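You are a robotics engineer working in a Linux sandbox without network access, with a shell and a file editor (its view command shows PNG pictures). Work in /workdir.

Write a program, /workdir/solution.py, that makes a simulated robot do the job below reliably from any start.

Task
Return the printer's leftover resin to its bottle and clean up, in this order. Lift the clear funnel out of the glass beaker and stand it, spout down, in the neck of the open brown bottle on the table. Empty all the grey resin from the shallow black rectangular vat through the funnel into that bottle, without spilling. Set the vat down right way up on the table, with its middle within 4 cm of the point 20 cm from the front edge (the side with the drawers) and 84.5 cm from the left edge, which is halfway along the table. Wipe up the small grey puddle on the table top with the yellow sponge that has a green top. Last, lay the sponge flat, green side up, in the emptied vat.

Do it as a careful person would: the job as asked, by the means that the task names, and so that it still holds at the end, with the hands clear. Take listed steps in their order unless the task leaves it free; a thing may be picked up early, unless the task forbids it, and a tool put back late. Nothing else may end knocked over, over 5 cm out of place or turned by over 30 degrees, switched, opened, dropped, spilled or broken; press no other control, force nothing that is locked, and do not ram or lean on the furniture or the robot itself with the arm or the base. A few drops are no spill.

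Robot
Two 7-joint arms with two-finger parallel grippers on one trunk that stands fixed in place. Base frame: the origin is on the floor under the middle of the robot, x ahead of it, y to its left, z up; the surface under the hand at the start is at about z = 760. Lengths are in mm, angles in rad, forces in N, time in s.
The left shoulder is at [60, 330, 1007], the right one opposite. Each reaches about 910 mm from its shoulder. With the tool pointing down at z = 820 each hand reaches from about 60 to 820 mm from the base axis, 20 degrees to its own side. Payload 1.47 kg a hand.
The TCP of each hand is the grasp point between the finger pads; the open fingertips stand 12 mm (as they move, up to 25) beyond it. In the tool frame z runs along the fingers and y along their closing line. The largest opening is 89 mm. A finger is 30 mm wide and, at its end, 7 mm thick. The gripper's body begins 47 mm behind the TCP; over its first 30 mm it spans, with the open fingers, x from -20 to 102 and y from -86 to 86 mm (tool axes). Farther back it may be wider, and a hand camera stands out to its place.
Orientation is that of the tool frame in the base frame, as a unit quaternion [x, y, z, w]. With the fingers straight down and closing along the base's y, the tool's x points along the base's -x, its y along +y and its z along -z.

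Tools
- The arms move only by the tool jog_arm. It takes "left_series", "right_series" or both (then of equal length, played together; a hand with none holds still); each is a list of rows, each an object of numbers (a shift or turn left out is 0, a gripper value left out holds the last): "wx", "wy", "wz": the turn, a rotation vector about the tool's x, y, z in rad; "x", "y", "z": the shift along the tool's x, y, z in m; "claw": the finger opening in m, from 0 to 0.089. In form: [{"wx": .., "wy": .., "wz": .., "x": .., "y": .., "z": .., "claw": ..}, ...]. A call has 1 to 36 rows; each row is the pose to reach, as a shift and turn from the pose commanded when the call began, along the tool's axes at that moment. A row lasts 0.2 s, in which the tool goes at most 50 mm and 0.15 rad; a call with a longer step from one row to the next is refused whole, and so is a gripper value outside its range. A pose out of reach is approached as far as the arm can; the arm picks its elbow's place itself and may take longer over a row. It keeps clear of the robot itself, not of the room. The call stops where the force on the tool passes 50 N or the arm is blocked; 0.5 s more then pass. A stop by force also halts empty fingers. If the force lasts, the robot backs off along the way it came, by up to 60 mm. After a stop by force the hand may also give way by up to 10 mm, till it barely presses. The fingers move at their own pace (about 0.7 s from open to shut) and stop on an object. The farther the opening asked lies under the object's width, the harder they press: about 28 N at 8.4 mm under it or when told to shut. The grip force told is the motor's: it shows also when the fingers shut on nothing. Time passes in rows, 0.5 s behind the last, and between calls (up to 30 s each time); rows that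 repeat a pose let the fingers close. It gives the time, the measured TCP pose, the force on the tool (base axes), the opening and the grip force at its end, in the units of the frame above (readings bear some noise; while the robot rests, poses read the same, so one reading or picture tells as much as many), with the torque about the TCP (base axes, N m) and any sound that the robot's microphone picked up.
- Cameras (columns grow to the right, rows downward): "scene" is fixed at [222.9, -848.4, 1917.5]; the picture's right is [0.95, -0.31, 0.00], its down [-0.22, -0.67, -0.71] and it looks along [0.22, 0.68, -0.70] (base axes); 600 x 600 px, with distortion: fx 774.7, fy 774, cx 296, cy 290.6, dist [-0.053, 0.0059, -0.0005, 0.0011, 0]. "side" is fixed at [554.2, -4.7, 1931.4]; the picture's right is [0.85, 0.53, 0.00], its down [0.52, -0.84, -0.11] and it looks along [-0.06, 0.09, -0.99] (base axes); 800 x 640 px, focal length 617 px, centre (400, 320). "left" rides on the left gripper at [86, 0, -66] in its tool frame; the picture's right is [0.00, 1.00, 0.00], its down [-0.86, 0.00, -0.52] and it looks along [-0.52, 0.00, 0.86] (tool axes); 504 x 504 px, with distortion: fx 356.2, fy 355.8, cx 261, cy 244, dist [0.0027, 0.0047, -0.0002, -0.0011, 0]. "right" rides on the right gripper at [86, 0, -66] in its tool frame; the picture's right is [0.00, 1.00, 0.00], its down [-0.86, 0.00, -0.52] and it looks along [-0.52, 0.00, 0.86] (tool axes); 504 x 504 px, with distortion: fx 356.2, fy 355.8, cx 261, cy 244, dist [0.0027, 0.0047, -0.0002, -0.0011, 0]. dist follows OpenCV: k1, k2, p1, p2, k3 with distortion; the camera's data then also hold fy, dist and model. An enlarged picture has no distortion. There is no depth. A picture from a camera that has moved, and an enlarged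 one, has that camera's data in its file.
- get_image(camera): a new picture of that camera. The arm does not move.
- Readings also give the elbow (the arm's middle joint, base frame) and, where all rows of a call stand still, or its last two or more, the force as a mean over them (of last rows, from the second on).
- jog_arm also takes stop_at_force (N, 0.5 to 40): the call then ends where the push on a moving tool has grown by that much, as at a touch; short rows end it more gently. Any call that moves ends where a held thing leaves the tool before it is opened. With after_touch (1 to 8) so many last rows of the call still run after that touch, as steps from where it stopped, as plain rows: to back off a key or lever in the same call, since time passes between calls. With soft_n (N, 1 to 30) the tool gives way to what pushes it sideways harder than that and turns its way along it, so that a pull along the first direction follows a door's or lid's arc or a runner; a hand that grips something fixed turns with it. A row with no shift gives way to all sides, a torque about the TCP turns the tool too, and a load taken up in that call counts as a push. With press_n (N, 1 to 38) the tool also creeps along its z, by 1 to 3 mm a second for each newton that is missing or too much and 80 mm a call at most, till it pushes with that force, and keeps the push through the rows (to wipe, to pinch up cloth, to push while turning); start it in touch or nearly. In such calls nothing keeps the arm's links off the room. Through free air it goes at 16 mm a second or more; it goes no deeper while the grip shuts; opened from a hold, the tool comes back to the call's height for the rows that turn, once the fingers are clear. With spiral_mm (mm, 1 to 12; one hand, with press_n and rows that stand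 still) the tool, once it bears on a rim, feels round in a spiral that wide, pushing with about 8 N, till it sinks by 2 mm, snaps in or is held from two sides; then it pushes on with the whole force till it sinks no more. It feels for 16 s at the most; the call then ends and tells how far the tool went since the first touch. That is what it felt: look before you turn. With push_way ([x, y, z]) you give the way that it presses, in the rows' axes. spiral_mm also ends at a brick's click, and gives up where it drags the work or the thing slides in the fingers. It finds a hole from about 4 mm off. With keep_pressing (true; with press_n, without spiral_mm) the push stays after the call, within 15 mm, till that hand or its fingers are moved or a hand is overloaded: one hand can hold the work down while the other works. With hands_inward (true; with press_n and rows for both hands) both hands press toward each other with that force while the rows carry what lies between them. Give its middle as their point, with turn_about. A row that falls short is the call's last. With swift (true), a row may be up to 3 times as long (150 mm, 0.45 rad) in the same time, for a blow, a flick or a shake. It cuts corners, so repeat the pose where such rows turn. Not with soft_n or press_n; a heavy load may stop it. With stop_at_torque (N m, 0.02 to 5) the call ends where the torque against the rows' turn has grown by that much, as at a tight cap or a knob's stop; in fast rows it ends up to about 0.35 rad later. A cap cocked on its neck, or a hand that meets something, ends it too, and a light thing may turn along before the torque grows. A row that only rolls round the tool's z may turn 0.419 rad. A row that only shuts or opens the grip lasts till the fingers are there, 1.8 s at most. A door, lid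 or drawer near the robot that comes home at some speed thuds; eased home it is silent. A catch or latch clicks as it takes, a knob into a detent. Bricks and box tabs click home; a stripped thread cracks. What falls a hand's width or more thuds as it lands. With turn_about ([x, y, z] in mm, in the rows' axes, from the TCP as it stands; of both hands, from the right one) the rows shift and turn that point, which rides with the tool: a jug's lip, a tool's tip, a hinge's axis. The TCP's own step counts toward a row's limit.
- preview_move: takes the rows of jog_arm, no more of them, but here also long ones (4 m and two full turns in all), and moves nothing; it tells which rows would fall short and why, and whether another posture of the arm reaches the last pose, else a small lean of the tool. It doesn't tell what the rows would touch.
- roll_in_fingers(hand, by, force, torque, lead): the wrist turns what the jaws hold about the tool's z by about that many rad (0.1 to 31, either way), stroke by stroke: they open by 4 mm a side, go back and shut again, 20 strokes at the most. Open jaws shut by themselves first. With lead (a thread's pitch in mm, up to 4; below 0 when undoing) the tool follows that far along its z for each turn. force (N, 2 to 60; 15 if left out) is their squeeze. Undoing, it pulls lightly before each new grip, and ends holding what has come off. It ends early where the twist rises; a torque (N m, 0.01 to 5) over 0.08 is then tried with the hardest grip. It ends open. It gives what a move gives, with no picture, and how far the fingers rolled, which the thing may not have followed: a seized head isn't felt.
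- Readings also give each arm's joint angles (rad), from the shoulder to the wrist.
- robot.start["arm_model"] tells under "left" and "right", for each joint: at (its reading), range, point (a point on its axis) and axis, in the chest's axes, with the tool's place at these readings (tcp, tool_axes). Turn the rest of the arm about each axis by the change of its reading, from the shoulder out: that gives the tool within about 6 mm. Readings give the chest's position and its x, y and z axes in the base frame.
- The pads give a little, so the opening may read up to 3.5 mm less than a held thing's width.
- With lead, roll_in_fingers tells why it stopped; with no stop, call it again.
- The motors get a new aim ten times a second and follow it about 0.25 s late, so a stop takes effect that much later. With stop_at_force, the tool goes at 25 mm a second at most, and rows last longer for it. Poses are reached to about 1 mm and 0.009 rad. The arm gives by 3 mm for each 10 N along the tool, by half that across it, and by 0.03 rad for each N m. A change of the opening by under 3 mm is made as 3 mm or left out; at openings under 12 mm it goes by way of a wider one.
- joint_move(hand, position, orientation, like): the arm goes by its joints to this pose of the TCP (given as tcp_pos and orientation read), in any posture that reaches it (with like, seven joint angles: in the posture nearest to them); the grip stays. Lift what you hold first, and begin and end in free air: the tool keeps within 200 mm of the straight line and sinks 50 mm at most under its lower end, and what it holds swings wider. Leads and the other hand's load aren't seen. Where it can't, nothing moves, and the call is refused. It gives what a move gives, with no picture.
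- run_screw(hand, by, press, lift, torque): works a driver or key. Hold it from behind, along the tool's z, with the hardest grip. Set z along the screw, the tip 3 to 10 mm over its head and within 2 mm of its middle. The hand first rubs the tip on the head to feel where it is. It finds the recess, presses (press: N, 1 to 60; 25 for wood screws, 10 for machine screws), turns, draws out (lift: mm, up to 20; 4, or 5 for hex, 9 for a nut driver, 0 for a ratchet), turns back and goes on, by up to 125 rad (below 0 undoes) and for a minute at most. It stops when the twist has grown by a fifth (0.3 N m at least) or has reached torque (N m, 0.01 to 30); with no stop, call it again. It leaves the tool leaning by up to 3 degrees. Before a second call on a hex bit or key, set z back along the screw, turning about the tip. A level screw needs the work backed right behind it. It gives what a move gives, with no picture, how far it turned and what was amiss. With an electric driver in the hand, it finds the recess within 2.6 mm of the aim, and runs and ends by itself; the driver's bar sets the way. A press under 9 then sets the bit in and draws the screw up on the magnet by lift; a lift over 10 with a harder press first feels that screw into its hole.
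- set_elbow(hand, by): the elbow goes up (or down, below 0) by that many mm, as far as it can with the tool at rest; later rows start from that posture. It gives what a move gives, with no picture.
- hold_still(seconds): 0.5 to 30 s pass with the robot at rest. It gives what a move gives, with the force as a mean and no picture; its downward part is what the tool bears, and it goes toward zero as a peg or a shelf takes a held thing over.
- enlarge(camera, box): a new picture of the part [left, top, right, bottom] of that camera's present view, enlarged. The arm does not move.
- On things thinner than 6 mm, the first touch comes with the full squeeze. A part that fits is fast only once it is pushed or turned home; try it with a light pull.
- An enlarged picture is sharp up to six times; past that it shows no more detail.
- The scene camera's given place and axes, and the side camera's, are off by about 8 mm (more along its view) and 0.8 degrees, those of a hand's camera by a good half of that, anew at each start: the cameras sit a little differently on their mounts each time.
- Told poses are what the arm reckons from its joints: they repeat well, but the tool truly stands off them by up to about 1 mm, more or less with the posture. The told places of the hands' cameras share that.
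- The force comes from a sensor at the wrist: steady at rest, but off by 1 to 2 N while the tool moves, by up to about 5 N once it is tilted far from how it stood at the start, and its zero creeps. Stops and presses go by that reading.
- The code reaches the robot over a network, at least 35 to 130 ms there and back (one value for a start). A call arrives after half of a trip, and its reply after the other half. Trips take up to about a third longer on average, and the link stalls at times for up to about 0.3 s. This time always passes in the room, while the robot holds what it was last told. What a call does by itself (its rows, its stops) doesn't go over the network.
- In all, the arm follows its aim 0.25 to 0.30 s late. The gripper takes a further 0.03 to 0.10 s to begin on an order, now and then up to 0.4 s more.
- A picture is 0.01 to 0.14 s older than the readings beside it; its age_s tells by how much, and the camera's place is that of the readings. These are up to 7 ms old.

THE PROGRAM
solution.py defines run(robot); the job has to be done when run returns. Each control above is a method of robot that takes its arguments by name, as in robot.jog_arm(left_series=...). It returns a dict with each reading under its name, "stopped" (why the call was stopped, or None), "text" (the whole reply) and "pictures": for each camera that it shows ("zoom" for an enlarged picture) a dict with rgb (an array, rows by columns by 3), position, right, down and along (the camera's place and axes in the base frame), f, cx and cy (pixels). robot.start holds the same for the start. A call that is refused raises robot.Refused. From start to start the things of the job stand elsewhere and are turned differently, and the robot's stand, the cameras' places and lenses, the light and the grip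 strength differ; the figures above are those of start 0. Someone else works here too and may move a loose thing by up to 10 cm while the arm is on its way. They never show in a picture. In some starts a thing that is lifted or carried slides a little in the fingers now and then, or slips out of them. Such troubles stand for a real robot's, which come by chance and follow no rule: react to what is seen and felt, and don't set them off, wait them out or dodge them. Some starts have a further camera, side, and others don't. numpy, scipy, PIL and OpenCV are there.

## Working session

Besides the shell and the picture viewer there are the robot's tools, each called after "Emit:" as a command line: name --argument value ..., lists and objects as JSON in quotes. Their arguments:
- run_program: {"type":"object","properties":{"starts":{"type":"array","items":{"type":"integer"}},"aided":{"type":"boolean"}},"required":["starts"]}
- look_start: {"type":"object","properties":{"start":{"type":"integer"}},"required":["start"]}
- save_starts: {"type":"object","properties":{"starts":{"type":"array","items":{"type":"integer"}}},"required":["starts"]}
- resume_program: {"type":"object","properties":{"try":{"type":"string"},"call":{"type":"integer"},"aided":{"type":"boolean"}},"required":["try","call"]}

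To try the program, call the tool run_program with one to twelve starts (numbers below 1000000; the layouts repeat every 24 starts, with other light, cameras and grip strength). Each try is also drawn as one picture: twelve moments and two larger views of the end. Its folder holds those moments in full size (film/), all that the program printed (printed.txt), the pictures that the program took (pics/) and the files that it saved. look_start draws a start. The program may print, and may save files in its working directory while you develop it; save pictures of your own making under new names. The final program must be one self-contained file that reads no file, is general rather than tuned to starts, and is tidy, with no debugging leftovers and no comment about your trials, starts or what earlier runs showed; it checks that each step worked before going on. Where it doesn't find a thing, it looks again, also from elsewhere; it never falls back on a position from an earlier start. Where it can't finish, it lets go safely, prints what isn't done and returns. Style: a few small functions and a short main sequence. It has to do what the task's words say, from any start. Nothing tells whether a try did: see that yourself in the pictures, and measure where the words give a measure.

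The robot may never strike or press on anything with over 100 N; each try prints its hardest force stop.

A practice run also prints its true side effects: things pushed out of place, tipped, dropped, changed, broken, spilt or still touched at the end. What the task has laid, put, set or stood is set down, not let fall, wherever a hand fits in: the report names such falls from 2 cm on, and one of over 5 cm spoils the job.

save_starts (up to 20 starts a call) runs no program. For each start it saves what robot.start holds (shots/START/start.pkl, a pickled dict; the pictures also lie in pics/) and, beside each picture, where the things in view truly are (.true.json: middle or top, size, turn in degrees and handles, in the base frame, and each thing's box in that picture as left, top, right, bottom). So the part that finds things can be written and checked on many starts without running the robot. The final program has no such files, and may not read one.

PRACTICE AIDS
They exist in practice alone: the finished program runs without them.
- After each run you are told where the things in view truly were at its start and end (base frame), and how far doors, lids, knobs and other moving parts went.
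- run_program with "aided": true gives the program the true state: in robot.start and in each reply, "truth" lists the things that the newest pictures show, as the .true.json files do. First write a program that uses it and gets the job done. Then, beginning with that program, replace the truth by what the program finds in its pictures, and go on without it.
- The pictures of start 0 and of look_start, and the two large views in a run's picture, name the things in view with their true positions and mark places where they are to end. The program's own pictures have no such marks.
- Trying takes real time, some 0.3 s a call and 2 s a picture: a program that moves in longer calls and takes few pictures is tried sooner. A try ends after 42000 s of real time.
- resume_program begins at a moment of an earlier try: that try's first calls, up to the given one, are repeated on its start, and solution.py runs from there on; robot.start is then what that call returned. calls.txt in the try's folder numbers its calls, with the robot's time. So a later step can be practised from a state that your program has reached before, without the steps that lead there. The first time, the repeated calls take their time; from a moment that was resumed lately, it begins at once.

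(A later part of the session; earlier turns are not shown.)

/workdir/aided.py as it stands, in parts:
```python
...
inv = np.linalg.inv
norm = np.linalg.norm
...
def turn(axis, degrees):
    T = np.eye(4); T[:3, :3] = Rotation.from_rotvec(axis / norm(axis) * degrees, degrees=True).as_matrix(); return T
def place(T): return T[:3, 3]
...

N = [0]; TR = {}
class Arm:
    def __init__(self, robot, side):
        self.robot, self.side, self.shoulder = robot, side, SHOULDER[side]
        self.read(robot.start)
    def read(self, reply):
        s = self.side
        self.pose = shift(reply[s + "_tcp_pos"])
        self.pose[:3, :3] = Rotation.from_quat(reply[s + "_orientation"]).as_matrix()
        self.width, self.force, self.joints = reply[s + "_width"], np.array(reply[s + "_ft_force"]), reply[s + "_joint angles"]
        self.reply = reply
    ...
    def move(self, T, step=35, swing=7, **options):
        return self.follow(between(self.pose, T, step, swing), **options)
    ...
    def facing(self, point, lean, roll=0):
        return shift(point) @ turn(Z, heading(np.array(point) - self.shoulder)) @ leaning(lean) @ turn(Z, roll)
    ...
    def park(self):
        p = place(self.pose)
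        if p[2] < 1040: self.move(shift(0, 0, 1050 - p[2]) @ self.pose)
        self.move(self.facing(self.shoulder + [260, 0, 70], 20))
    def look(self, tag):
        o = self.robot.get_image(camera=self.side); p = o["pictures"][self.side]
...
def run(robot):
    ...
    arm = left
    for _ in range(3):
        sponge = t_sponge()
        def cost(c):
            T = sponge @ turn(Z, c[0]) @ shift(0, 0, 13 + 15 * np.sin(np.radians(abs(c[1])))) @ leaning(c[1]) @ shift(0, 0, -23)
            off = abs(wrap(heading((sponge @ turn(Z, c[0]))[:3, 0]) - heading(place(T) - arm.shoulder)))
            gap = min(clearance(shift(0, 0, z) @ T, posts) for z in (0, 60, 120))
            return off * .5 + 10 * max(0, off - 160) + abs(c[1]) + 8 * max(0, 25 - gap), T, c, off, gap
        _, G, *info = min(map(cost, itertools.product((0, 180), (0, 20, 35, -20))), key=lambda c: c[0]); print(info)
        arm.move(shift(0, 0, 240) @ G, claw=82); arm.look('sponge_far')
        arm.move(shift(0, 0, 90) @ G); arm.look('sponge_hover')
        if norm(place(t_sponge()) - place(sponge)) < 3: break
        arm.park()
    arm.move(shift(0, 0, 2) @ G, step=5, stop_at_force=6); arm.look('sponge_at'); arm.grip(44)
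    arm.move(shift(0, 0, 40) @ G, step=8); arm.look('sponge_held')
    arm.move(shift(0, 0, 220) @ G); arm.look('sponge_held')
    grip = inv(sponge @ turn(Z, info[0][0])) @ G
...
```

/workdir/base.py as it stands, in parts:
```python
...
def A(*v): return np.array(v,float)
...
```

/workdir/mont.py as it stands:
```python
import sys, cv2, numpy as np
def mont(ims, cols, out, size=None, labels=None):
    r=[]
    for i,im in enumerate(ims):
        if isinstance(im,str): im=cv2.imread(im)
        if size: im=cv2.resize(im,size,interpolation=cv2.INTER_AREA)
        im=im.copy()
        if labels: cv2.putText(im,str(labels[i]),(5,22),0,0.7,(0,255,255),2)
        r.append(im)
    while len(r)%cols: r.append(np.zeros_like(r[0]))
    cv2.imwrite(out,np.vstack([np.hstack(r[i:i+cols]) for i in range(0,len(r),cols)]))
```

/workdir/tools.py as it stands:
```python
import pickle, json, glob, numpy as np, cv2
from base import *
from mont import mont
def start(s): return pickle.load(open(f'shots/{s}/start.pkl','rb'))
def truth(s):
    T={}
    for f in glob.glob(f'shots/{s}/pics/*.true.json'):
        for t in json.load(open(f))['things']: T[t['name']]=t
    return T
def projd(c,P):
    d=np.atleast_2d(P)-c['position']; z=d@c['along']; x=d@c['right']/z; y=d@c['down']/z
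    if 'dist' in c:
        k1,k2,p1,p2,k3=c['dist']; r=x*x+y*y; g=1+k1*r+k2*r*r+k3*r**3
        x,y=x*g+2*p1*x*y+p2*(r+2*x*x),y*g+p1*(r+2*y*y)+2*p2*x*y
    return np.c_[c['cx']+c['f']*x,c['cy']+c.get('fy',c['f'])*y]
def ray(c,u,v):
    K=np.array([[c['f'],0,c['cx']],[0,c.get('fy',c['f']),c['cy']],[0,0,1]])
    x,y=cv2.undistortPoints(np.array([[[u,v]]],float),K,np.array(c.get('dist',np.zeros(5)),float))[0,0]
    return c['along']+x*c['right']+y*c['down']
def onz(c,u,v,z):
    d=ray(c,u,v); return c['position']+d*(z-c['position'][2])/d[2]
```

```bash
cd /workdir; cat > lg.py <<'E'
import sys,re
for l in open(sys.argv[1]+'/printed.txt'):
    l=re.sub(r'"(left|right) joints allow a turn[^"]*",? ?','',l.rstrip()).replace('[]','')
    l=re.sub(r'the force on the tool changed by as much.*','touch',l); l=re.sub(r' +',' ',l)
    if l.startswith('look'): print('  <'+l[5:]+'>',end=''); continue
    print(l[:190])
E
python3 lg.py runs/009_start1 | sed -n '7,75p' | grep -v "truth resin" | sed 's/ F \[[^]]*\]//' | cut -c1-130; grep -h "^\[" runs/009_start2/printed.txt
cat >> tools.py <<'E'
def ld(run,pat):
    return [(f,pickle.load(open(f,'rb'))) for f in sorted(glob.glob(f'runs/{run}/d*{pat}*.pkl'))]
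def sheet(run,pats,out='v/a.png',cols=6,sz=320):
    L=[x for p in pats for x in ld(run,p)]
    mont([d['pic']['rgb'][...,::-1] for f,d in L],cols,out,(sz,sz),[f.split('/')[-1][1:-4] for f,d in L])
E
python3 -c "
from tools import *
sheet('009_start1',['corner','survey','bottle','funnel_h','funnel_over','funnel_left','vat_far','vat_hover','vat_at','vat_beside','pour','vat_set','sponge_hover','puddle','wiped','sponge_over'],cols=7,sz=280)"
```

```text
  <3 survey> r 23.8 [ 321. -330. 1077.] err 1.0 0.3 w 88.8 0.1 q [-0.2 -1.1 0.1 2.6 0.1 1.3 -0.1] 
 l 27.8 [ 704. 10. 1029.] err 1.1 0.3 w 88.8 0.1 q [ 0.2 0.4 0.2 1.8 -0.7 -0. 0.6] 
  <4 bottle> l 32.2 [ 462. 305. 1064.] err 1.1 0.1 w 31.7 0.0 q [ 0.2 -0.7 -0.2 2.6 -0.2 0.7 1.7] 
 l 34.0 [462. 306. 933.] err 0.6 0.2 w 31.7 0.1 q [ 0.2 -0.5 -0.2 2.8 -0.2 0.3 1.7] 
  <5 funnel_hover> l 38.4 [494. 303. 882.] err 0.1 0.2 w 31.7 0.2 q [ 0.2 -0.2 -0.2 2.8 -0.2 0. 1.7] 
  <6 funnel_at> l 40.1 [494. 304. 882.] err 0.7 0.2 w 5.1 26.8 q [ 0.2 -0.2 -0.2 2.8 -0.2 0. 1.8] 
 l 42.2 [493. 303. 911.] err 0.6 0.4 w 5.1 26.6 q [ 0.2 -0.3 -0.2 2.8 -0.2 0.1 1.7] 
 truth funnel [537.0, 294.0, 860.0] -91.0 1
  <7 funnel_held> l 45.2 [ 494. 303. 1042.] err 1.2 0.5 w 5.1 26.8 q [ 0.3 -0.5 -0.2 2.5 -0.2 0.6 1.7] 
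 truth funnel [538.0, 295.0, 991.0] -91.0 1
  <8 funnel_held> l 51.7 [ 742. -8. 1042.] err 1.6 0.2 w 5.1 26.7 q [ 0.4 0.6 0. 1.1 -0. 0.8 1.6] 
 truth funnel [780.0, -33.0, 990.0] -114.0 1
  <9 funnel_over> l 55.3 [742. -9. 994.] err 1.2 0.2 w 5.1 27.1 q [ 0.4 0.7 0. 1.3 -0. 0.7 1.6] 
 truth funnel [779.0, -34.0, 943.0] -114.0 1
  <10 funnel_in> l 58.6 [741. -9. 985.] err 5.4 0.5 w 5.1 27.0 q [ 0.4 0.7 0. 1.3 -0. 0.7 1.6] ["stopped in row 13 (left hand): to
 l 60.1 [741. -10. 985.] err 0.7 0.5 w 25.9 0.0 q [ 0.4 0.7 0. 1.3 -0. 0.7 1.6] 
 l 62.5 [ 710. 5. 1041.] err 0.7 0.0 w 25.9 0.0 q [ 0.4 0.5 0. 1.4 -0. 0.7 1.6] 
 truth funnel [782.0, -34.0, 934.0] -110.0 6
  <11 funnel_left> l 66.7 [ 322. 331. 1076.] err 2.2 0.2 w 25.9 0.0 q [ 0.3 -1.1 -0.2 2.6 -0.2 1.3 0.2] 
[(71, ('left', 2, 1, 50, 21, 68, 129)), (72, ('right', 2, -1, 40, 32, 66, 178)), (78, ('left', 2, -1, 50, 28, 68, 186))]
 l 70.6 [ 553. -92. 1012.] err 0.8 0.2 w 32.0 0.0 q [ 0.2 0.2 0.6 1.9 -1.3 0.4 1.4] 
  <12 vat_far> l 72.8 [568. -95. 858.] err 1.0 0.2 w 32.0 0.0 q [ 0.3 0.6 0.4 1.9 -1.9 0.5 2. ] 
  <13 vat_hover> l 75.1 [ 605. -108. 821.] err 0.4 0.2 w 32.0 0.0 q [ 0.3 0.7 0.4 1.7 -1.9 0.5 2. ] 
 l 78.0 [ 605. -108. 796.] err 0.6 0.2 w 32.0 0.1 q [ 0.4 0.8 0.4 1.7 -2. 0.5 2. ] 
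  <14 vat_at> l 79.8 [ 605. -108. 796.] err 0.2 0.6 w 8.0 27.8 q [ 0.4 0.8 0.4 1.7 -2. 0.5 2. ] 
 l 82.4 [ 606. -107. 812.] err 1.0 0.3 w 8.0 28.2 q [ 0.3 0.7 0.4 1.7 -1.9 0.5 2. ] 
  <15 vat_held> l 85.8 [ 604. -108. 876.] err 1.0 0.1 w 8.0 28.2 q [ 0.3 0.6 0.4 1.7 -1.8 0.5 1.8] 
  <16 vat_held> l 91.3 [ 490. -32. 1036.] err 0.8 0.5 w 8.0 28.2 q [ 0.2 -0.1 0.5 2.3 -0.9 0.1 1.1] 
  <17 vat_held> l 96.3 [ 674. -50. 1035.] err 2.1 0.4 w 8.0 28.0 q [ 0.1 0.4 0.5 1.7 -0.8 0.2 0.7] 
  <18 vat_beside> l 99.2 [ 695. 14. 1028.] err 0.7 0.4 w 8.0 27.8 q [-0.1 0.4 0.5 1.8 -0.7 0.2 0.6] 
  <19 pour0> l 102.8 [ 696. 0. 1043.] err 0.6 0.6 w 8.0 27.6 q [-0.1 0.4 0.6 1.6 -0.5 0.4 0.6] 
  <20 pour15> l 110.8 [ 699. -16. 1056.] err 0.7 0.2 w 8.0 28.2 q [ 0.1 0.5 0.6 1.4 -0.4 0.7 0.9] 
  <21 pour30> l 118.7 [ 706. -33. 1064.] err 0.6 0.2 w 8.0 28.1 q [ 0.2 0.5 0.5 1.3 -0.4 0.7 1.3] 
  <22 pour45> l 124.9 [ 713. -39. 1066.] err 0.5 0.5 w 8.0 27.7 q [ 0.2 0.5 0.4 1.4 -0.3 0.5 1.9] 
  <23 pour65> l 131.1 [ 708. -31. 1058.] err 0.5 0.3 w 8.0 27.7 q [ 0.4 0.4 0.1 1.7 -0.3 -0. 2.4] 
  <24 pour88>  <25 pour_end> l 147.3 [ 695. 14. 1027.] err 0.7 0.2 w 8.0 27.7 q [-0.1 0.4 0.5 1.8 -0.8 0.2 0.6] 
  <26 poured> l 151.3 [ 505. -37. 1037.] err 1.1 0.3 w 8.0 28.1 q [-1.3 0.2 1.9 2.3 -0.5 0. 0.3] 
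  <27 vat_back> l 155.7 [505. -35. 804.] err 1.2 0.3 w 8.0 28.2 q [ 0.2 0.6 0.5 2.4 0.1 -0.7 -0.4] 
 l 158.7 [505. -37. 796.] err 6.3 0.4 w 8.0 28.0 q [ 0.2 0.6 0.5 2.4 0.1 -0.7 -0.4] ["stopped in row 12 (left hand): touch
 l 160.1 [505. -37. 797.] err 0.1 0.2 w 27.5 0.0 q [ 0.2 0.6 0.5 2.4 0.1 -0.7 -0.4] 
 l 162.9 [505. -37. 896.] err 0.9 0.0 w 27.5 0.0 q [ 0.1 0.3 0.6 2.5 0.1 -0.4 -0.2] 
  <28 vat_set> l 165.2 [ 505. -37. 1050.] err 0.7 0.3 w 27.5 0.1 q [-1.2 0.3 1.9 2.3 -0.7 0.1 0.5] 
 l 168.7 [ 320. 330. 1076.] err 0.5 0.3 w 27.5 0.0 q [-2.2 1.3 2.7 2.6 -0.6 1.5 0.7] 
[(180, 0), np.float64(77.39443499291502), np.float64(51.585922659681984)]
 l 172.1 [ 685. 202. 1035.] err 1.6 0.3 w 82.4 0.0 q [-2.5 -0.8 2.2 0.9 0.6 1.7 1.1] 
  <29 sponge_far> l 174.3 [684. 201. 886.] err 0.1 0.2 w 82.4 0.1 q [-2.4 -0.8 2.3 1.3 0.6 1.2 1. ] 
  <30 sponge_hover> l 179.0 [684. 201. 798.] err 0.5 0.2 w 82.4 0.0 q [-2.4 -0.9 2.3 1.4 0.7 1.1 1. ] 
  <31 sponge_at> l 181.5 [685. 201. 801.] err 2.9 0.1 w 46.4 6.7 q [-2.4 -0.9 2.3 1.4 0.7 1.1 1. ] 
 l 183.5 [683. 201. 833.] err 3.1 0.2 w 46.1 5.4 q [-2.4 -0.9 2.3 1.4 0.7 1.2 1. ] 
 truth sponge [683.0, 201.0, 805.0] None None
  <32 sponge_held> l 185.9 [ 684. 201. 1016.] err 0.7 0.2 w 46.1 5.6 q [-2.5 -0.8 2.3 1. 0.6 1.6 1.1] 
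 truth sponge [683.0, 200.0, 988.0] None None
  <33 sponge_held> l 189.9 [456. 105. 979.] err 1.6 0.3 w 46.1 5.1 q [-1.8 0.1 2.3 2.1 -0.1 1.1 0. ] 
 l 192.8 [458. 104. 917.] err 0.8 0.2 w 46.1 5.2 q [-1.7 -0. 2.2 2.2 0. 1. -1.1] 
 truth sponge [457.0, 103.0, 889.0] None None
  <34 puddle> l 194.8 [458. 104. 808.] err 0.7 0.3 w 46.1 5.1 q [-1.8 -0.3 2.3 2.3 0.4 0.7 -1.3] 
[(51, ('left', 2, -1, 30, 21, 188, 223)), (59, ('left', 2, 1, 30, 29, 148, 140)), (61, ('left', 2, -1, 40, 21, 223, 204))]
[(180, 0), np.float64(18.06047193619918), np.float64(-5.5102642350091955)]
```

View /workdir/v/a.png

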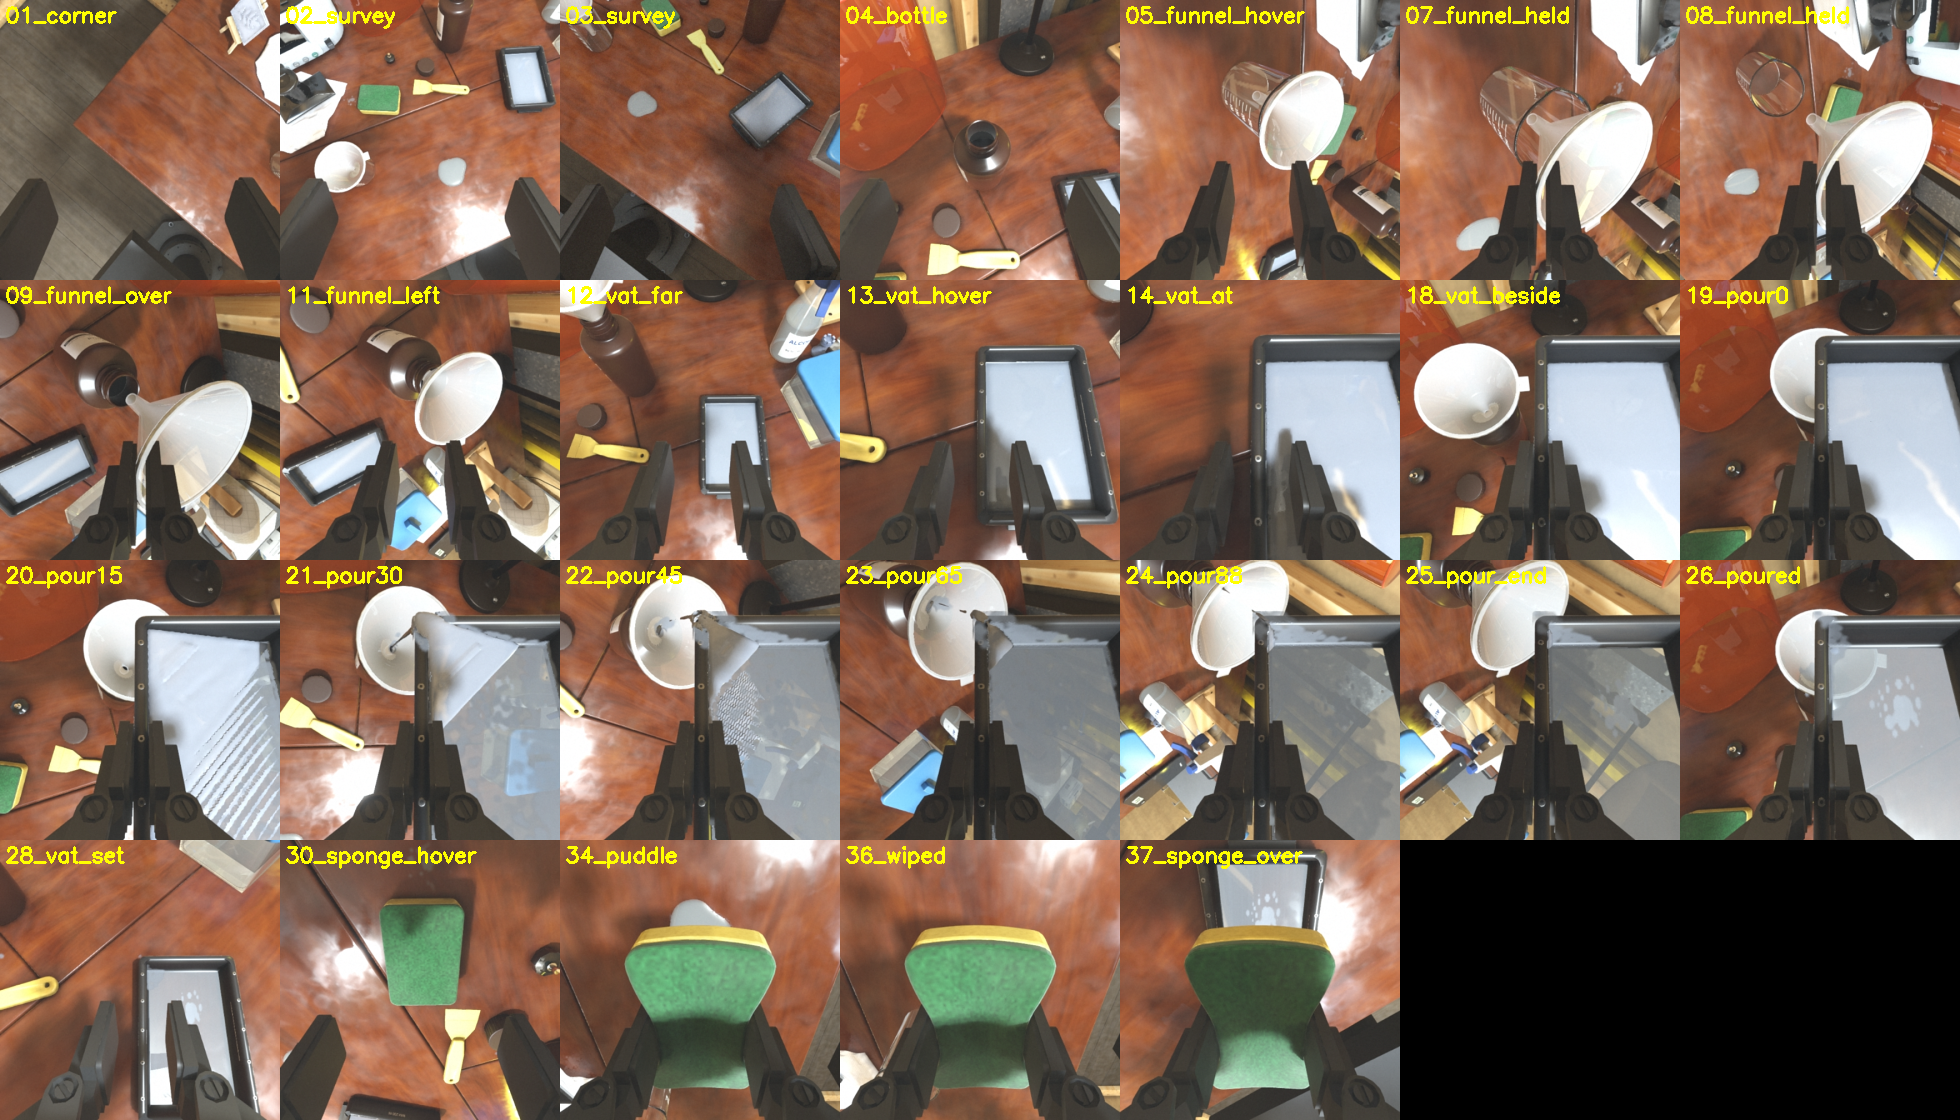

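```bash
cd /workdir; python3 - <<'E'
s=open('aided.py').read()
s=s.replace("N = [0]; TR = {}","""N = [0]; TR = {}
import builtins
LOG = open('log.txt', 'w')
def print(*a): builtins.print(*a, file=LOG, flush=True)""")
s=s.replace("""        self.move(self.facing(self.shoulder + [260, 0, 70], 20))
""","""        T = self.facing(self.shoulder + [260, 0, 70], 20)
        self.move(T)
        if abs(self.joints[2]) > 0.8:
            try:
                self.read(self.robot.joint_move(hand=self.side, position=place(T).tolist(), orientation=Rotation.from_matrix(T[:3, :3]).as_quat().tolist(), like=[0, -1.1, 0, 2.6, 0, 1.3, 0]))
                print('reset', self.reply['time'], self.joints)
            except self.robot.Refused as e: print('refused', e)
""")
s=s.replace("return off * .5 + 10 * max(0, off - 160)","return off * .3 + 10 * max(0, off - 165)")
s=s.replace("(0, 20, 35, -20))","(0, 20, 35, 45, -20))")
open('aided.py','w').write(s)
s=open('lg.py').read().replace('printed.txt','log.txt'); open('lg.py','w').write(s)
E
cp aided.py solution.py
```

```text
(no output)
```

Emit:
run_program --starts '[3,4,5,7,9,13,14,15]' --aided true

```text
start 3: the program ran to its end; ended at 226 s after 102 calls; force stops 0; side effects: sponge is still touched; sponge doesn't lie flat; picture: runs/010_start3/film.png
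truly, at the start (base frame, mm): funnel middle [440.0, 245.0, 831.0], turned -90.0 degrees; resin vat middle [473.0, -195.0, 773.0], turned 21.0 degrees; grey resin bottle middle [607.0, 155.0, 844.0], turned 143.0 degrees; table top top [582.0, -137.0, 760.0], turned -90.0 degrees; sponge middle [451.0, 141.0, 776.0]; vat top [473.0, -195.0, 764.0], turned 21.0 degrees
truly, at the end (base frame, mm): funnel middle [606.0, 151.0, 933.0], turned -98.0 degrees; resin vat middle [383.0, -136.0, 773.0], turned 31.0 degrees; grey resin bottle middle [607.0, 155.0, 844.0], turned 143.0 degrees; table top top [582.0, -137.0, 760.0], turned -90.0 degrees; sponge middle [329.0, 328.0, 1044.0]; vat top [383.0, -136.0, 764.0], turned 31.0 degrees; lab beaker middle [441.0, 251.0, 807.0], turned -95.0 degrees; wash tub lid middle [515.0, -412.0, 852.0], turned -90.0 degrees; spray trigger middle [621.0, -366.0, 924.0], turned to -0.0 degrees (shut 0.0, open 26.0); alcohol wash tub middle [515.0, -412.0, 802.0], turned -90.0 degrees; lamp swing arm middle [682.0, -370.0, 1241.0], turned to 80.0 degrees (shut 0.0, open 80.0); alcohol spray bottle middle [645.0, -380.0, 865.0], turned -30.0 degrees; printed plaque middle [603.0, 541.0, 844.0], turned -121.0 degrees; small easel middle [602.0, 542.0, 821.0], turned -121.0 degrees; grey printed rook middle [630.0, -450.0, 781.0], turned -90.0 degrees; crumpled paper towel middle [642.0, 359.0, 765.0], its own corners [[636.0, 428.0, 764.0], [583.0, 351.0, 760.0], [663.0, 215.0, 766.0], [686.0, 367.0, 760.0]], 82% lying open
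truly, parts that move: spray trigger turns from 0 (shut) to 26 (open) degrees: -0 at the start, -0 to -0 on the way, -0 at the end; lamp swing arm turns from 0 (shut) to 80 (open) degrees: 80 at the start, 80 to 80 on the way, 80 at the end; right vat clamp turns from 0 (shut) to 90 (open) degrees: 0 at the start, 0 to 0 on the way, 0 at the end; printer print button slides from 0 (shut) to 2 (open) mm: -0 at the start, -0 to -0 on the way, -0 at the end; left table drawer slides from 0 (shut) to 330 (open) mm: 0 at the start, 0 to 0 on the way, 0 at the end; easel back leg turns from 0 (shut) to 34 (open) degrees: -0 at the start, -0 to -0 on the way, -0 at the end; printer power switch slides from 0 (shut) to 9 (open) mm: -0 at the start, -0 to -0 on the way, -0 at the end; printer clean button slides from 0 (shut) to 2 (open) mm: -0 at the start, -0 to -0 on the way, -0 at the end

start 4: the program ran to its end; ended at 230 s after 103 calls; force stops 0; side effects: none; picture: runs/010_start4/film.png
truly, at the start (base frame, mm): funnel middle [540.0, 295.0, 831.0], turned -90.0 degrees; resin bottle top [693.0, 205.0, 764.0], turned 31.0 degrees; resin vat middle [568.0, -165.0, 773.0], turned -159.0 degrees; grey resin bottle middle [693.0, 205.0, 844.0], turned 31.0 degrees; table top top [682.0, -87.0, 760.0], turned -90.0 degrees; sponge middle [431.0, 306.0, 776.0]; vat top [568.0, -165.0, 764.0], turned -159.0 degrees
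truly, at the end (base frame, mm): funnel middle [692.0, 200.0, 934.0], turned -98.0 degrees; resin vat middle [482.0, -88.0, 773.0], turned -150.0 degrees; grey resin bottle middle [693.0, 205.0, 844.0], turned 31.0 degrees; table top top [682.0, -87.0, 760.0], turned -90.0 degrees; sponge middle [482.0, -88.0, 778.0]; vat top [482.0, -88.0, 764.0], turned -150.0 degrees; plastic scraper middle [662.0, 45.0, 765.0], turned -117.0 degrees; wash tub lid middle [615.0, -362.0, 852.0], turned -90.0 degrees; alcohol wash tub middle [615.0, -362.0, 802.0], turned -90.0 degrees; spray trigger middle [721.0, -316.0, 924.0], turned to -0.0 degrees (shut 0.0, open 26.0); resin bottle cap middle [729.0, 61.0, 771.0], turned -90.0 degrees; alcohol spray bottle middle [745.0, -330.0, 865.0], turned -30.0 degrees; lab beaker middle [541.0, 300.0, 807.0], turned -92.0 degrees; grey printed rook middle [730.0, -400.0, 781.0], turned -90.0 degrees; plate thumb screw middle [791.0, 139.0, 768.0], turned -90.0 degrees
truly, parts that move: spray trigger turns from 0 (shut) to 26 (open) degrees: -0 at the start, -0 to -0 on the way, -0 at the end; right vat clamp turns from 0 (shut) to 90 (open) degrees: 0 at the start, 0 to 0 on the way, 0 at the end; printer power switch slides from 0 (shut) to 9 (open) mm: -0 at the start, -0 to -0 on the way, -0 at the end; printer print button slides from 0 (shut) to 2 (open) mm: -0 at the start, -0 to -0 on the way, -0 at the end; left table drawer slides from 0 (shut) to 330 (open) mm: 0 at the start, 0 to 0 on the way, 0 at the end; middle table drawer slides from 0 (shut) to 330 (open) mm: 0 at the start, 0 to 0 on the way, 0 at the end; lamp swing arm turns from 0 (shut) to 80 (open) degrees: 80 at the start, 80 to 80 on the way, 80 at the end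; printer clean button slides from 0 (shut) to 2 (open) mm: -0 at the start, -0 to -0 on the way, -0 at the end

start 5: the program ran to its end; ended at 240 s after 104 calls; force stops 0; side effects: none; picture: runs/010_start5/film.png
truly, at the start (base frame, mm): funnel middle [540.0, 245.0, 831.0], turned -90.0 degrees; resin vat middle [529.0, -221.0, 773.0], turned -86.0 degrees; grey resin bottle middle [707.0, 156.0, 844.0], turned -12.0 degrees; table top top [682.0, -137.0, 760.0], turned -90.0 degrees; sponge middle [405.0, 202.0, 776.0]; vat top [529.0, -221.0, 764.0], turned -86.0 degrees
truly, at the end (base frame, mm): funnel middle [709.0, 156.0, 934.0], turned -97.0 degrees; resin vat middle [458.0, -149.0, 773.0], turned -45.0 degrees; grey resin bottle middle [709.0, 160.0, 844.0], turned -11.0 degrees; table top top [682.0, -137.0, 760.0], turned -90.0 degrees; sponge middle [457.0, -149.0, 778.0]; vat top [458.0, -149.0, 764.0], turned -45.0 degrees; lab beaker middle [541.0, 252.0, 807.0], turned -91.0 degrees; wash tub lid middle [615.0, -412.0, 852.0], turned -90.0 degrees; alcohol wash tub middle [615.0, -412.0, 802.0], turned -90.0 degrees; spray trigger middle [721.0, -366.0, 924.0], turned to -0.0 degrees (shut 0.0, open 26.0)
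truly, parts that move: spray trigger turns from 0 (shut) to 26 (open) degrees: -0 at the start, -0 to -0 on the way, -0 at the end; right vat clamp turns from 0 (shut) to 90 (open) degrees: 0 at the start, 0 to 0 on the way, 0 at the end; printer print button slides from 0 (shut) to 2 (open) mm: -0 at the start, -0 to -0 on the way, -0 at the end; printer power switch slides from 0 (shut) to 9 (open) mm: -0 at the start, -0 to -0 on the way, -0 at the end; left table drawer slides from 0 (shut) to 330 (open) mm: 0 at the start, 0 to 0 on the way, 0 at the end; easel back leg turns from 0 (shut) to 34 (open) degrees: -0 at the start, -0 to -0 on the way, -0 at the end; middle table drawer slides from 0 (shut) to 330 (open) mm: 0 at the start, 0 to 0 on the way, 0 at the end; lamp swing arm turns from 0 (shut) to 80 (open) degrees: 80 at the start, 80 to 80 on the way, 80 at the end

start 7: the program ran to its end; ended at 224 s after 102 calls; force stops 0; side effects: none; picture: runs/010_start7/film.png
truly, at the start (base frame, mm): funnel middle [440.0, 246.0, 831.0], turned -90.0 degrees; resin vat middle [495.0, -201.0, 773.0], turned 44.0 degrees; grey resin bottle middle [610.0, 158.0, 844.0], turned -106.0 degrees; table top top [582.0, -136.0, 760.0], turned -90.0 degrees; sponge middle [459.0, 30.0, 776.0]; vat top [495.0, -201.0, 764.0], turned 44.0 degrees; lamp swing arm middle [682.0, -370.0, 1241.0], turned to 80.0 degrees (shut 0.0, open 80.0); spray trigger middle [621.0, -366.0, 924.0], turned to -0.0 degrees (shut 0.0, open 26.0)
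truly, at the end (base frame, mm): funnel middle [609.0, 154.0, 934.0], turned -95.0 degrees; resin vat middle [383.0, -136.0, 773.0], turned 31.0 degrees; grey resin bottle middle [610.0, 158.0, 844.0], turned -106.0 degrees; table top top [582.0, -136.0, 760.0], turned -90.0 degrees; sponge middle [383.0, -135.0, 778.0]; vat top [383.0, -136.0, 764.0], turned 31.0 degrees; wash tub lid middle [515.0, -412.0, 852.0], turned -90.0 degrees; lab beaker middle [439.0, 252.0, 807.0], turned -90.0 degrees; spray trigger middle [621.0, -366.0, 924.0], turned to -0.0 degrees (shut 0.0, open 26.0); alcohol wash tub middle [515.0, -412.0, 802.0], turned -90.0 degrees; lamp swing arm middle [682.0, -370.0, 1241.0], turned to 80.0 degrees (shut 0.0, open 80.0); alcohol spray bottle middle [645.0, -379.0, 865.0], turned -30.0 degrees; printed plaque middle [603.0, 541.0, 844.0], turned -121.0 degrees; left table drawer middle [400.0, 366.0, 658.0], slid to 0.0 (shut 0.0, open 330.0); grey printed rook middle [630.0, -450.0, 781.0], turned -90.0 degrees
truly, parts that move: lamp swing arm turns from 0 (shut) to 80 (open) degrees: 80 at the start, 80 to 80 on the way, 80 at the end; spray trigger turns from 0 (shut) to 26 (open) degrees: -0 at the start, -0 to -0 on the way, -0 at the end; left table drawer slides from 0 (shut) to 330 (open) mm: 0 at the start, 0 to 0 on the way, 0 at the end; right vat clamp turns from 0 (shut) to 90 (open) degrees: 0 at the start, 0 to 0 on the way, 0 at the end; printer print button slides from 0 (shut) to 2 (open) mm: -0 at the start, -0 to -0 on the way, -0 at the end; printer power switch slides from 0 (shut) to 9 (open) mm: -0 at the start, -0 to -0 on the way, -0 at the end; printer clean button slides from 0 (shut) to 2 (open) mm: -0 at the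 start, -0 to -0 on the way, -0 at the end; printer home button slides from 0 (shut) to 2 (open) mm: -0 at the start, -0 to -0 on the way, -0 at the end

start 9: the program ran to its end; ended at 240 s after 104 calls; force stops 0; side effects: none; picture: runs/010_start9/film.png
truly, at the start (base frame, mm): funnel middle [540.0, 295.0, 831.0], turned -90.0 degrees; resin bottle top [741.0, 203.0, 764.0], turned 92.0 degrees; resin vat middle [547.0, -151.0, 773.0], turned -81.0 degrees; grey resin bottle middle [741.0, 203.0, 844.0], turned 92.0 degrees; table top top [682.0, -87.0, 760.0], turned -90.0 degrees; sponge middle [408.0, 303.0, 776.0]; vat top [547.0, -151.0, 764.0], turned -81.0 degrees
truly, at the end (base frame, mm): funnel middle [740.0, 199.0, 933.0], turned -98.0 degrees; resin vat middle [481.0, -88.0, 773.0], turned -45.0 degrees; grey resin bottle middle [741.0, 203.0, 844.0], turned 92.0 degrees; table top top [682.0, -87.0, 760.0], turned -90.0 degrees; sponge middle [480.0, -88.0, 778.0]; vat top [481.0, -88.0, 764.0], turned -45.0 degrees; lab beaker middle [541.0, 302.0, 807.0], turned -92.0 degrees; wash tub lid middle [615.0, -362.0, 852.0], turned -90.0 degrees; alcohol wash tub middle [615.0, -362.0, 802.0], turned -90.0 degrees; spray trigger middle [721.0, -316.0, 924.0], turned to -0.0 degrees (shut 0.0, open 26.0)
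truly, parts that move: spray trigger turns from 0 (shut) to 26 (open) degrees: -0 at the start, -0 to -0 on the way, -0 at the end; right vat clamp turns from 0 (shut) to 90 (open) degrees: 0 at the start, 0 to 0 on the way, 0 at the end; printer power switch slides from 0 (shut) to 9 (open) mm: -0 at the start, -0 to -0 on the way, -0 at the end; printer print button slides from 0 (shut) to 2 (open) mm: -0 at the start, -0 to -0 on the way, -0 at the end; left table drawer slides from 0 (shut) to 330 (open) mm: 0 at the start, 0 to 0 on the way, 0 at the end; printer clean button slides from 0 (shut) to 2 (open) mm: -0 at the start, -0 to -0 on the way, -0 at the end; lamp swing arm turns from 0 (shut) to 80 (open) degrees: 80 at the start, 80 to 80 on the way, 80 at the end; left vat clamp turns from 0 (shut) to 90 (open) degrees: 0 at the start, 0 to 0 on the way, 0 at the end

start 13: the program ran to its end; ended at 230 s after 102 calls; force stops 0; side effects: none; picture: runs/010_start13/film.png
truly, at the start (base frame, mm): funnel middle [540.0, 245.0, 831.0], turned -90.0 degrees; resin vat middle [533.0, -231.0, 773.0], turned -3.0 degrees; grey resin bottle middle [785.0, -86.0, 844.0], turned -59.0 degrees; table top top [682.0, -137.0, 760.0], turned -90.0 degrees; sponge middle [406.0, 213.0, 776.0]; vat top [533.0, -231.0, 764.0], turned -3.0 degrees
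truly, at the end (base frame, mm): funnel middle [782.0, -90.0, 933.0], turned -120.0 degrees; resin vat middle [483.0, -138.0, 773.0], turned 25.0 degrees; grey resin bottle middle [784.0, -87.0, 844.0], turned -59.0 degrees; table top top [682.0, -137.0, 760.0], turned -90.0 degrees; sponge middle [483.0, -139.0, 778.0]; vat top [483.0, -138.0, 764.0], turned 25.0 degrees; lab beaker middle [539.0, 251.0, 807.0], turned -92.0 degrees; wash tub lid middle [615.0, -412.0, 852.0], turned -90.0 degrees; alcohol wash tub middle [615.0, -412.0, 802.0], turned -90.0 degrees; spray trigger middle [721.0, -366.0, 924.0], turned to -0.0 degrees (shut 0.0, open 26.0)
truly, parts that move: spray trigger turns from 0 (shut) to 26 (open) degrees: -0 at the start, -0 to -0 on the way, -0 at the end; lamp swing arm turns from 0 (shut) to 80 (open) degrees: 80 at the start, 80 to 80 on the way, 80 at the end; left table drawer slides from 0 (shut) to 330 (open) mm: 0 at the start, 0 to 0 on the way, 0 at the end; printer print button slides from 0 (shut) to 2 (open) mm: -0 at the start, -0 to -0 on the way, -0 at the end; printer clean button slides from 0 (shut) to 2 (open) mm: -0 at the start, -0 to -0 on the way, -0 at the end; middle table drawer slides from 0 (shut) to 330 (open) mm: 0 at the start, 0 to 0 on the way, 0 at the end; right vat clamp turns from 0 (shut) to 90 (open) degrees: 0 at the start, 0 to 0 on the way, 0 at the end; printer power switch slides from 0 (shut) to 9 (open) mm: -0 at the start, -0 to -0 on the way, -0 at the end

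start 14: the program ran to its end; ended at 238 s after 103 calls; force stops 0; side effects: none; picture: runs/010_start14/film.png
truly, at the start (base frame, mm): funnel middle [540.0, 245.0, 831.0], turned -90.0 degrees; resin vat middle [531.0, -209.0, 773.0], turned -149.0 degrees; grey resin bottle middle [723.0, 97.0, 844.0], turned 178.0 degrees; table top top [682.0, -137.0, 760.0], turned -90.0 degrees; sponge middle [618.0, 131.0, 776.0]; vat top [531.0, -209.0, 764.0], turned -149.0 degrees
truly, at the end (base frame, mm): funnel middle [722.0, 92.0, 933.0], turned -100.0 degrees; resin vat middle [484.0, -137.0, 773.0], turned -155.0 degrees; grey resin bottle middle [722.0, 97.0, 844.0], turned 178.0 degrees; table top top [682.0, -137.0, 760.0], turned -90.0 degrees; sponge middle [483.0, -136.0, 778.0]; vat top [484.0, -137.0, 764.0], turned -155.0 degrees; lab beaker middle [540.0, 252.0, 807.0], turned -90.0 degrees; wash tub lid middle [615.0, -412.0, 852.0], turned -90.0 degrees; alcohol wash tub middle [615.0, -412.0, 802.0], turned -90.0 degrees
truly, parts that move: right vat clamp turns from 0 (shut) to 90 (open) degrees: 0 at the start, 0 to 0 on the way, 0 at the end; printer power switch slides from 0 (shut) to 9 (open) mm: -0 at the start, -0 to -0 on the way, -0 at the end; printer print button slides from 0 (shut) to 2 (open) mm: -0 at the start, -0 to -0 on the way, -0 at the end; left table drawer slides from 0 (shut) to 330 (open) mm: 0 at the start, 0 to 0 on the way, 0 at the end; easel back leg turns from 0 (shut) to 34 (open) degrees: -0 at the start, -0 to -0 on the way, -0 at the end; printer clean button slides from 0 (shut) to 2 (open) mm: -0 at the start, -0 to -0 on the way, -0 at the end; lamp swing arm turns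 from 0 (shut) to 80 (open) degrees: 80 at the start, 80 to 80 on the way, 80 at the end; printer carriage slides from -88 (shut) to 55 (open) mm: -0 at the start, -0 to -0 on the way, -0 at the end

start 15: the program ran to its end; ended at 240 s after 103 calls; force stops 0; side effects: none; picture: runs/010_start15/film.png
truly, at the start (base frame, mm): funnel middle [490.0, 245.0, 831.0], turned -90.0 degrees; resin bottle top [555.0, 129.0, 764.0], turned -74.0 degrees; resin vat middle [514.0, -204.0, 773.0], turned -90.0 degrees; grey resin bottle middle [555.0, 129.0, 844.0], turned -74.0 degrees; table top top [632.0, -137.0, 760.0], turned -90.0 degrees; sponge middle [319.0, 186.0, 776.0]; vat top [514.0, -204.0, 764.0], turned -90.0 degrees; lab beaker middle [490.0, 252.0, 807.0], turned -90.0 degrees
truly, at the end (base frame, mm): funnel middle [554.0, 125.0, 933.0], turned -103.0 degrees; resin vat middle [433.0, -137.0, 773.0], turned -52.0 degrees; grey resin bottle middle [555.0, 129.0, 844.0], turned -73.0 degrees; table top top [632.0, -137.0, 760.0], turned -90.0 degrees; sponge middle [433.0, -137.0, 778.0]; vat top [433.0, -137.0, 764.0], turned -52.0 degrees; lab beaker middle [490.0, 251.0, 807.0], turned -91.0 degrees; wash tub lid middle [565.0, -412.0, 852.0], turned -90.0 degrees; spray trigger middle [671.0, -366.0, 924.0], turned to -0.0 degrees (shut 0.0, open 26.0); alcohol wash tub middle [565.0, -412.0, 802.0], turned -90.0 degrees; left table drawer middle [450.0, 366.0, 658.0], slid to 0.0 (shut 0.0, open 330.0); lamp swing arm middle [732.0, -370.0, 1241.0], turned to 80.0 degrees (shut 0.0, open 80.0)
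truly, parts that move: spray trigger turns from 0 (shut) to 26 (open) degrees: -0 at the start, -0 to -0 on the way, -0 at the end; lamp swing arm turns from 0 (shut) to 80 (open) degrees: 80 at the start, 80 to 80 on the way, 80 at the end; left table drawer slides from 0 (shut) to 330 (open) mm: 0 at the start, 0 to 0 on the way, 0 at the end; middle table drawer slides from 0 (shut) to 330 (open) mm: 0 at the start, 0 to 0 on the way, 0 at the end; printer power switch slides from 0 (shut) to 9 (open) mm: -0 at the start, -0 to -0 on the way, -0 at the end
```

```bash
cd /workdir; cat > slips.py <<'E'
import sys
from tools import *
for run in sys.argv[1:]:
    print(run); last={}; wl={}
    for f,d in ld(run,''):
        tag=f.split('/')[-1][1:-4]
        for n,keys in (('funnel',('funnel_at','funnel_held','funnel_over','funnel_in')),('resin vat',('vat_at','vat_held','vat_beside','pour','vat_back')),('sponge',('sponge_at','sponge_held','puddle','wiped','sponge_over')),('grey resin bottle',())):
            t=d['truth'].get(n)
            if not t: continue
            c=A(*t['centre'])
            if any(k in tag for k in keys):
                r=(np.linalg.inv(d['pose'])@np.r_[c,1])[:3]
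                if n in last and np.linalg.norm(r-last[n])>(2.5 if n!='sponge' else 5) and not tag.endswith(('07_funnel_held',)): print('   in hand',tag,n,np.round(r-last[n],1),'tilt',t.get('tilt'),'w',d['width'])
                last[n]=r; wl.pop(n,None)
            else:
                if n in wl and np.linalg.norm(c-wl[n])>2.5: print('   moved',tag,n,c-wl[n],t.get('tilt'))
                wl[n]=c
E
python3 slips.py $(cd runs; ls -d 009* 010*); python3 lg.py runs/010_start3 | tail -22 | cut -c1-150
```

```text
009_start1
   in hand 32_sponge_held sponge [0.3 0.3 5.9] tilt None w 46.1
   in hand 35_sponge_held sponge [ 0.3 -1.8 -5.2] tilt None w 46.4
   in hand 36_wiped sponge [0.3 1.7 5.7] tilt None w 46.1
009_start2
   moved 30_sponge_hover funnel [ 1.  3. -1.] 7
   moved 30_sponge_hover grey resin bottle [2. 2. 0.] 0
   in hand 32_sponge_held sponge [ 0.4 -0.9  6.8] tilt None w 46.0
   in hand 35_sponge_held sponge [ 0.6 -2.6 -6.3] tilt None w 46.8
   in hand 36_wiped sponge [0.4 2.4 6.5] tilt None w 46.0
010_start13
   in hand 32_sponge_held sponge [-0.7 -0.4  6. ] tilt None w 45.6
   in hand 35_sponge_held sponge [ 0.1 -2.6 -6.5] tilt None w 45.6
   in hand 36_wiped sponge [-0.3  2.8  7.2] tilt None w 45.2
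010_start14
   in hand 32_sponge_held sponge [-2.  -0.6  6.2] tilt None w 45.3
   in hand 35_sponge_held sponge [ 2.5 -3.8 -7.6] tilt None w 46.0
   in hand 36_wiped sponge [-3.3  3.6  8.2] tilt None w 45.3
010_start15
   in hand 32_sponge_held sponge [-0.   0.3  6.1] tilt None w 45.6
   in hand 35_sponge_held sponge [ 0.6 -3.  -5.5] tilt None w 46.1
   in hand 36_wiped sponge [0.2 2.4 5.8] tilt None w 45.6
010_start3
   in hand 18_vat_beside resin vat [-1.2 -0.2  2.2] tilt 1 w 8.0
   in hand 32_sponge_held sponge [0.1 0.9 6.8] tilt None w 45.2
   in hand 35_sponge_held sponge [ 0.  -2.6 -6. ] tilt None w 46.1
   in hand 36_wiped sponge [-0.1  2.7  7. ] tilt None w 45.2
010_start4
   in hand 21_pour30 resin vat [-1.6 -0.1  3.2] tilt 30 w 8.0
   in hand 26_poured resin vat [1.5 2.2 0.2] tilt 1 w 8.0
   in hand 32_sponge_held sponge [-2.1 -0.5  5.7] tilt None w 45.2
   in hand 35_sponge_held sponge [ 5.9 -3.8 -5.6] tilt None w 45.6
   in hand 36_wiped sponge [-5.5  3.3  5.2] tilt None w 45.2
010_start5
   in hand 18_vat_beside resin vat [-5.6  0.5 11. ] tilt 5 w 8.4
   in hand 24_pour88 resin vat [3.3 0.  2.5] tilt 86 w 8.4
   in hand 26_poured resin vat [-0.6  4.   3.6] tilt 9 w 8.7
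   moved 27_vat_back funnel [ 2.  5. -1.] 13
   in hand 27_vat_back resin vat [ 0.4 -0.8 -2.9] tilt 6 w 8.4
   moved 27_vat_back grey resin bottle [2. 4. 0.] 0
   in hand 32_sponge_held sponge [-1.2  0.5  6.1] tilt None w 44.7
   in hand 35_sponge_held sponge [ 2.8 -3.5 -6.8] tilt None w 44.7
   in hand 36_wiped sponge [-2.4  3.3  7.1] tilt None w 44.1
010_start7
   in hand 32_sponge_held sponge [-0.5  1.   6.7] tilt None w 45.1
   in hand 35_sponge_held sponge [-0.6 -2.6 -6.9] tilt None w 46.0
   in hand 36_wiped sponge [0.9 3.1 7. ] tilt None w 45.1
010_start9
   in hand 32_sponge_held sponge [-1.   0.4  7. ] tilt None w 45.1
   in hand 35_sponge_held sponge [ 3.7 -3.8 -7.2] tilt None w 46.0
   in hand 36_wiped sponge [-2.8  3.6  7.3] tilt None w 45.1
 truth sponge [449.0, 140.0, 805.0] None None
  <32 sponge_held> l 177.7 [ 451. 142. 1016.] err 0.7 0.3 w 45.2 5.1 F [-0.2 -0.3 0. ] q [ 0.1 -0.2 0.3 2.1 0. 1.2 0.3] 
 truth sponge [450.0, 141.0, 987.0] None None
  <33 sponge_held> l 179.9 [356. 53. 980.] err 0.3 0.3 w 45.2 4.8 F [-0.2 -0.2 0.1] q [ 0.3 -0.2 0.4 2.2 0.1 1.1 -0.1] 
 l 182.3 [356. 53. 916.] err 0.2 0.2 w 45.2 5.2 F [-0.1 -0.2 0. ] q [ 0.4 -0.2 0.4 2.4 0.1 0.9 -0.9] 
 truth sponge [356.0, 53.0, 888.0] None None
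  <34 puddle> l 184.2 [356. 53. 808.] err 0.3 0.2 w 45.2 4.8 F [-0.4 -0.4 0.1] q [ 0.4 0.1 0.4 2.5 -0.1 0.6 -0.8] 
 l 186.1 [356. 53. 803.] err 17.3 0.2 w 45.6 5.7 F [-0.3 0. 2.3] q [ 0.4 0.1 0.4 2.5 -0.1 0.6 -0.8] ["stopped in row 7 (left hand): touch
 l 193.9 [368. 52. 797.] err 7.2 0.4 w 46.1 7.1 F [-4.2 -0.8 6.1] q [ 0.4 0.1 0.4 2.4 -0.1 0.6 -0.8] 
 l 201.3 [361. 53. 798.] err 7.3 0.7 w 46.1 7.1 F [ 3.5 -0.5 5.6] q [ 0.4 0.1 0.4 2.5 -0.1 0.5 -0.8] 
 truth sponge [364.0, 53.0, 776.0] None None
  <35 sponge_held> l 203.2 [354. 114. 920.] err 4.2 0.3 w 45.2 5.1 F [-0.2 -0.6 0. ] q [ 0.3 -0.3 0.3 2.5 0.1 1. -1. ] 
 truth sponge [354.0, 114.0, 891.0] None None
  <36 wiped> l 208.0 [ 383. -137. 920.] err 0.8 0.4 w 45.2 5.2 F [-0.3 -0.3 0. ] q [ 0.6 0.4 0.4 1.7 -0.2 1.1 1.6] 
 truth sponge [382.0, -138.0, 891.0] None None
  <37 sponge_over> l 213.5 [ 382. -136. 812.] err 0.7 0.2 w 45.2 5.2 F [-0.3 -0.5 0.3] q [ 0.6 0.5 0.4 1.8 -0.3 0.8 1.7] 
 l 215.6 [ 383. -137. 805.] err 13.1 0.2 w 45.6 5.6 F [-0.2 0. 2.1] q [ 0.6 0.6 0.4 1.8 -0.3 0.8 1.7] ["stopped in row 8 (left hand): touch
 l 217.1 [ 383. -136. 805.] err 0.5 0.0 w 67.7 0.1 F [-0.3 -0.4 0.2] q [ 0.6 0.6 0.4 1.8 -0.3 0.8 1.7] 
 l 220.1 [ 383. -136. 925.] err 0.3 0.1 w 67.7 0.1 F [-0.1 -0.2 -0.4] q [ 0.6 0.4 0.4 1.7 -0.2 1.1 1.6] 
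 truth sponge [383.0, -141.0, 891.0] None None
  <38 end> l 222.0 [ 383. -136. 1050.] err 0.5 0.0 w 67.7 0.0 F [-0.1 -0.4 -0.1] q [ 0.6 0.3 0.4 1.4 -0.1 1.4 1.6] 
 l 225.8 [ 321. 331. 1076.] err 2.0 0.3 w 67.7 0.0 F [-0.3 -0.2 0.1] q [ 0.4 -1.1 -0.2 2.6 -0.3 1.3 0.3] 
```

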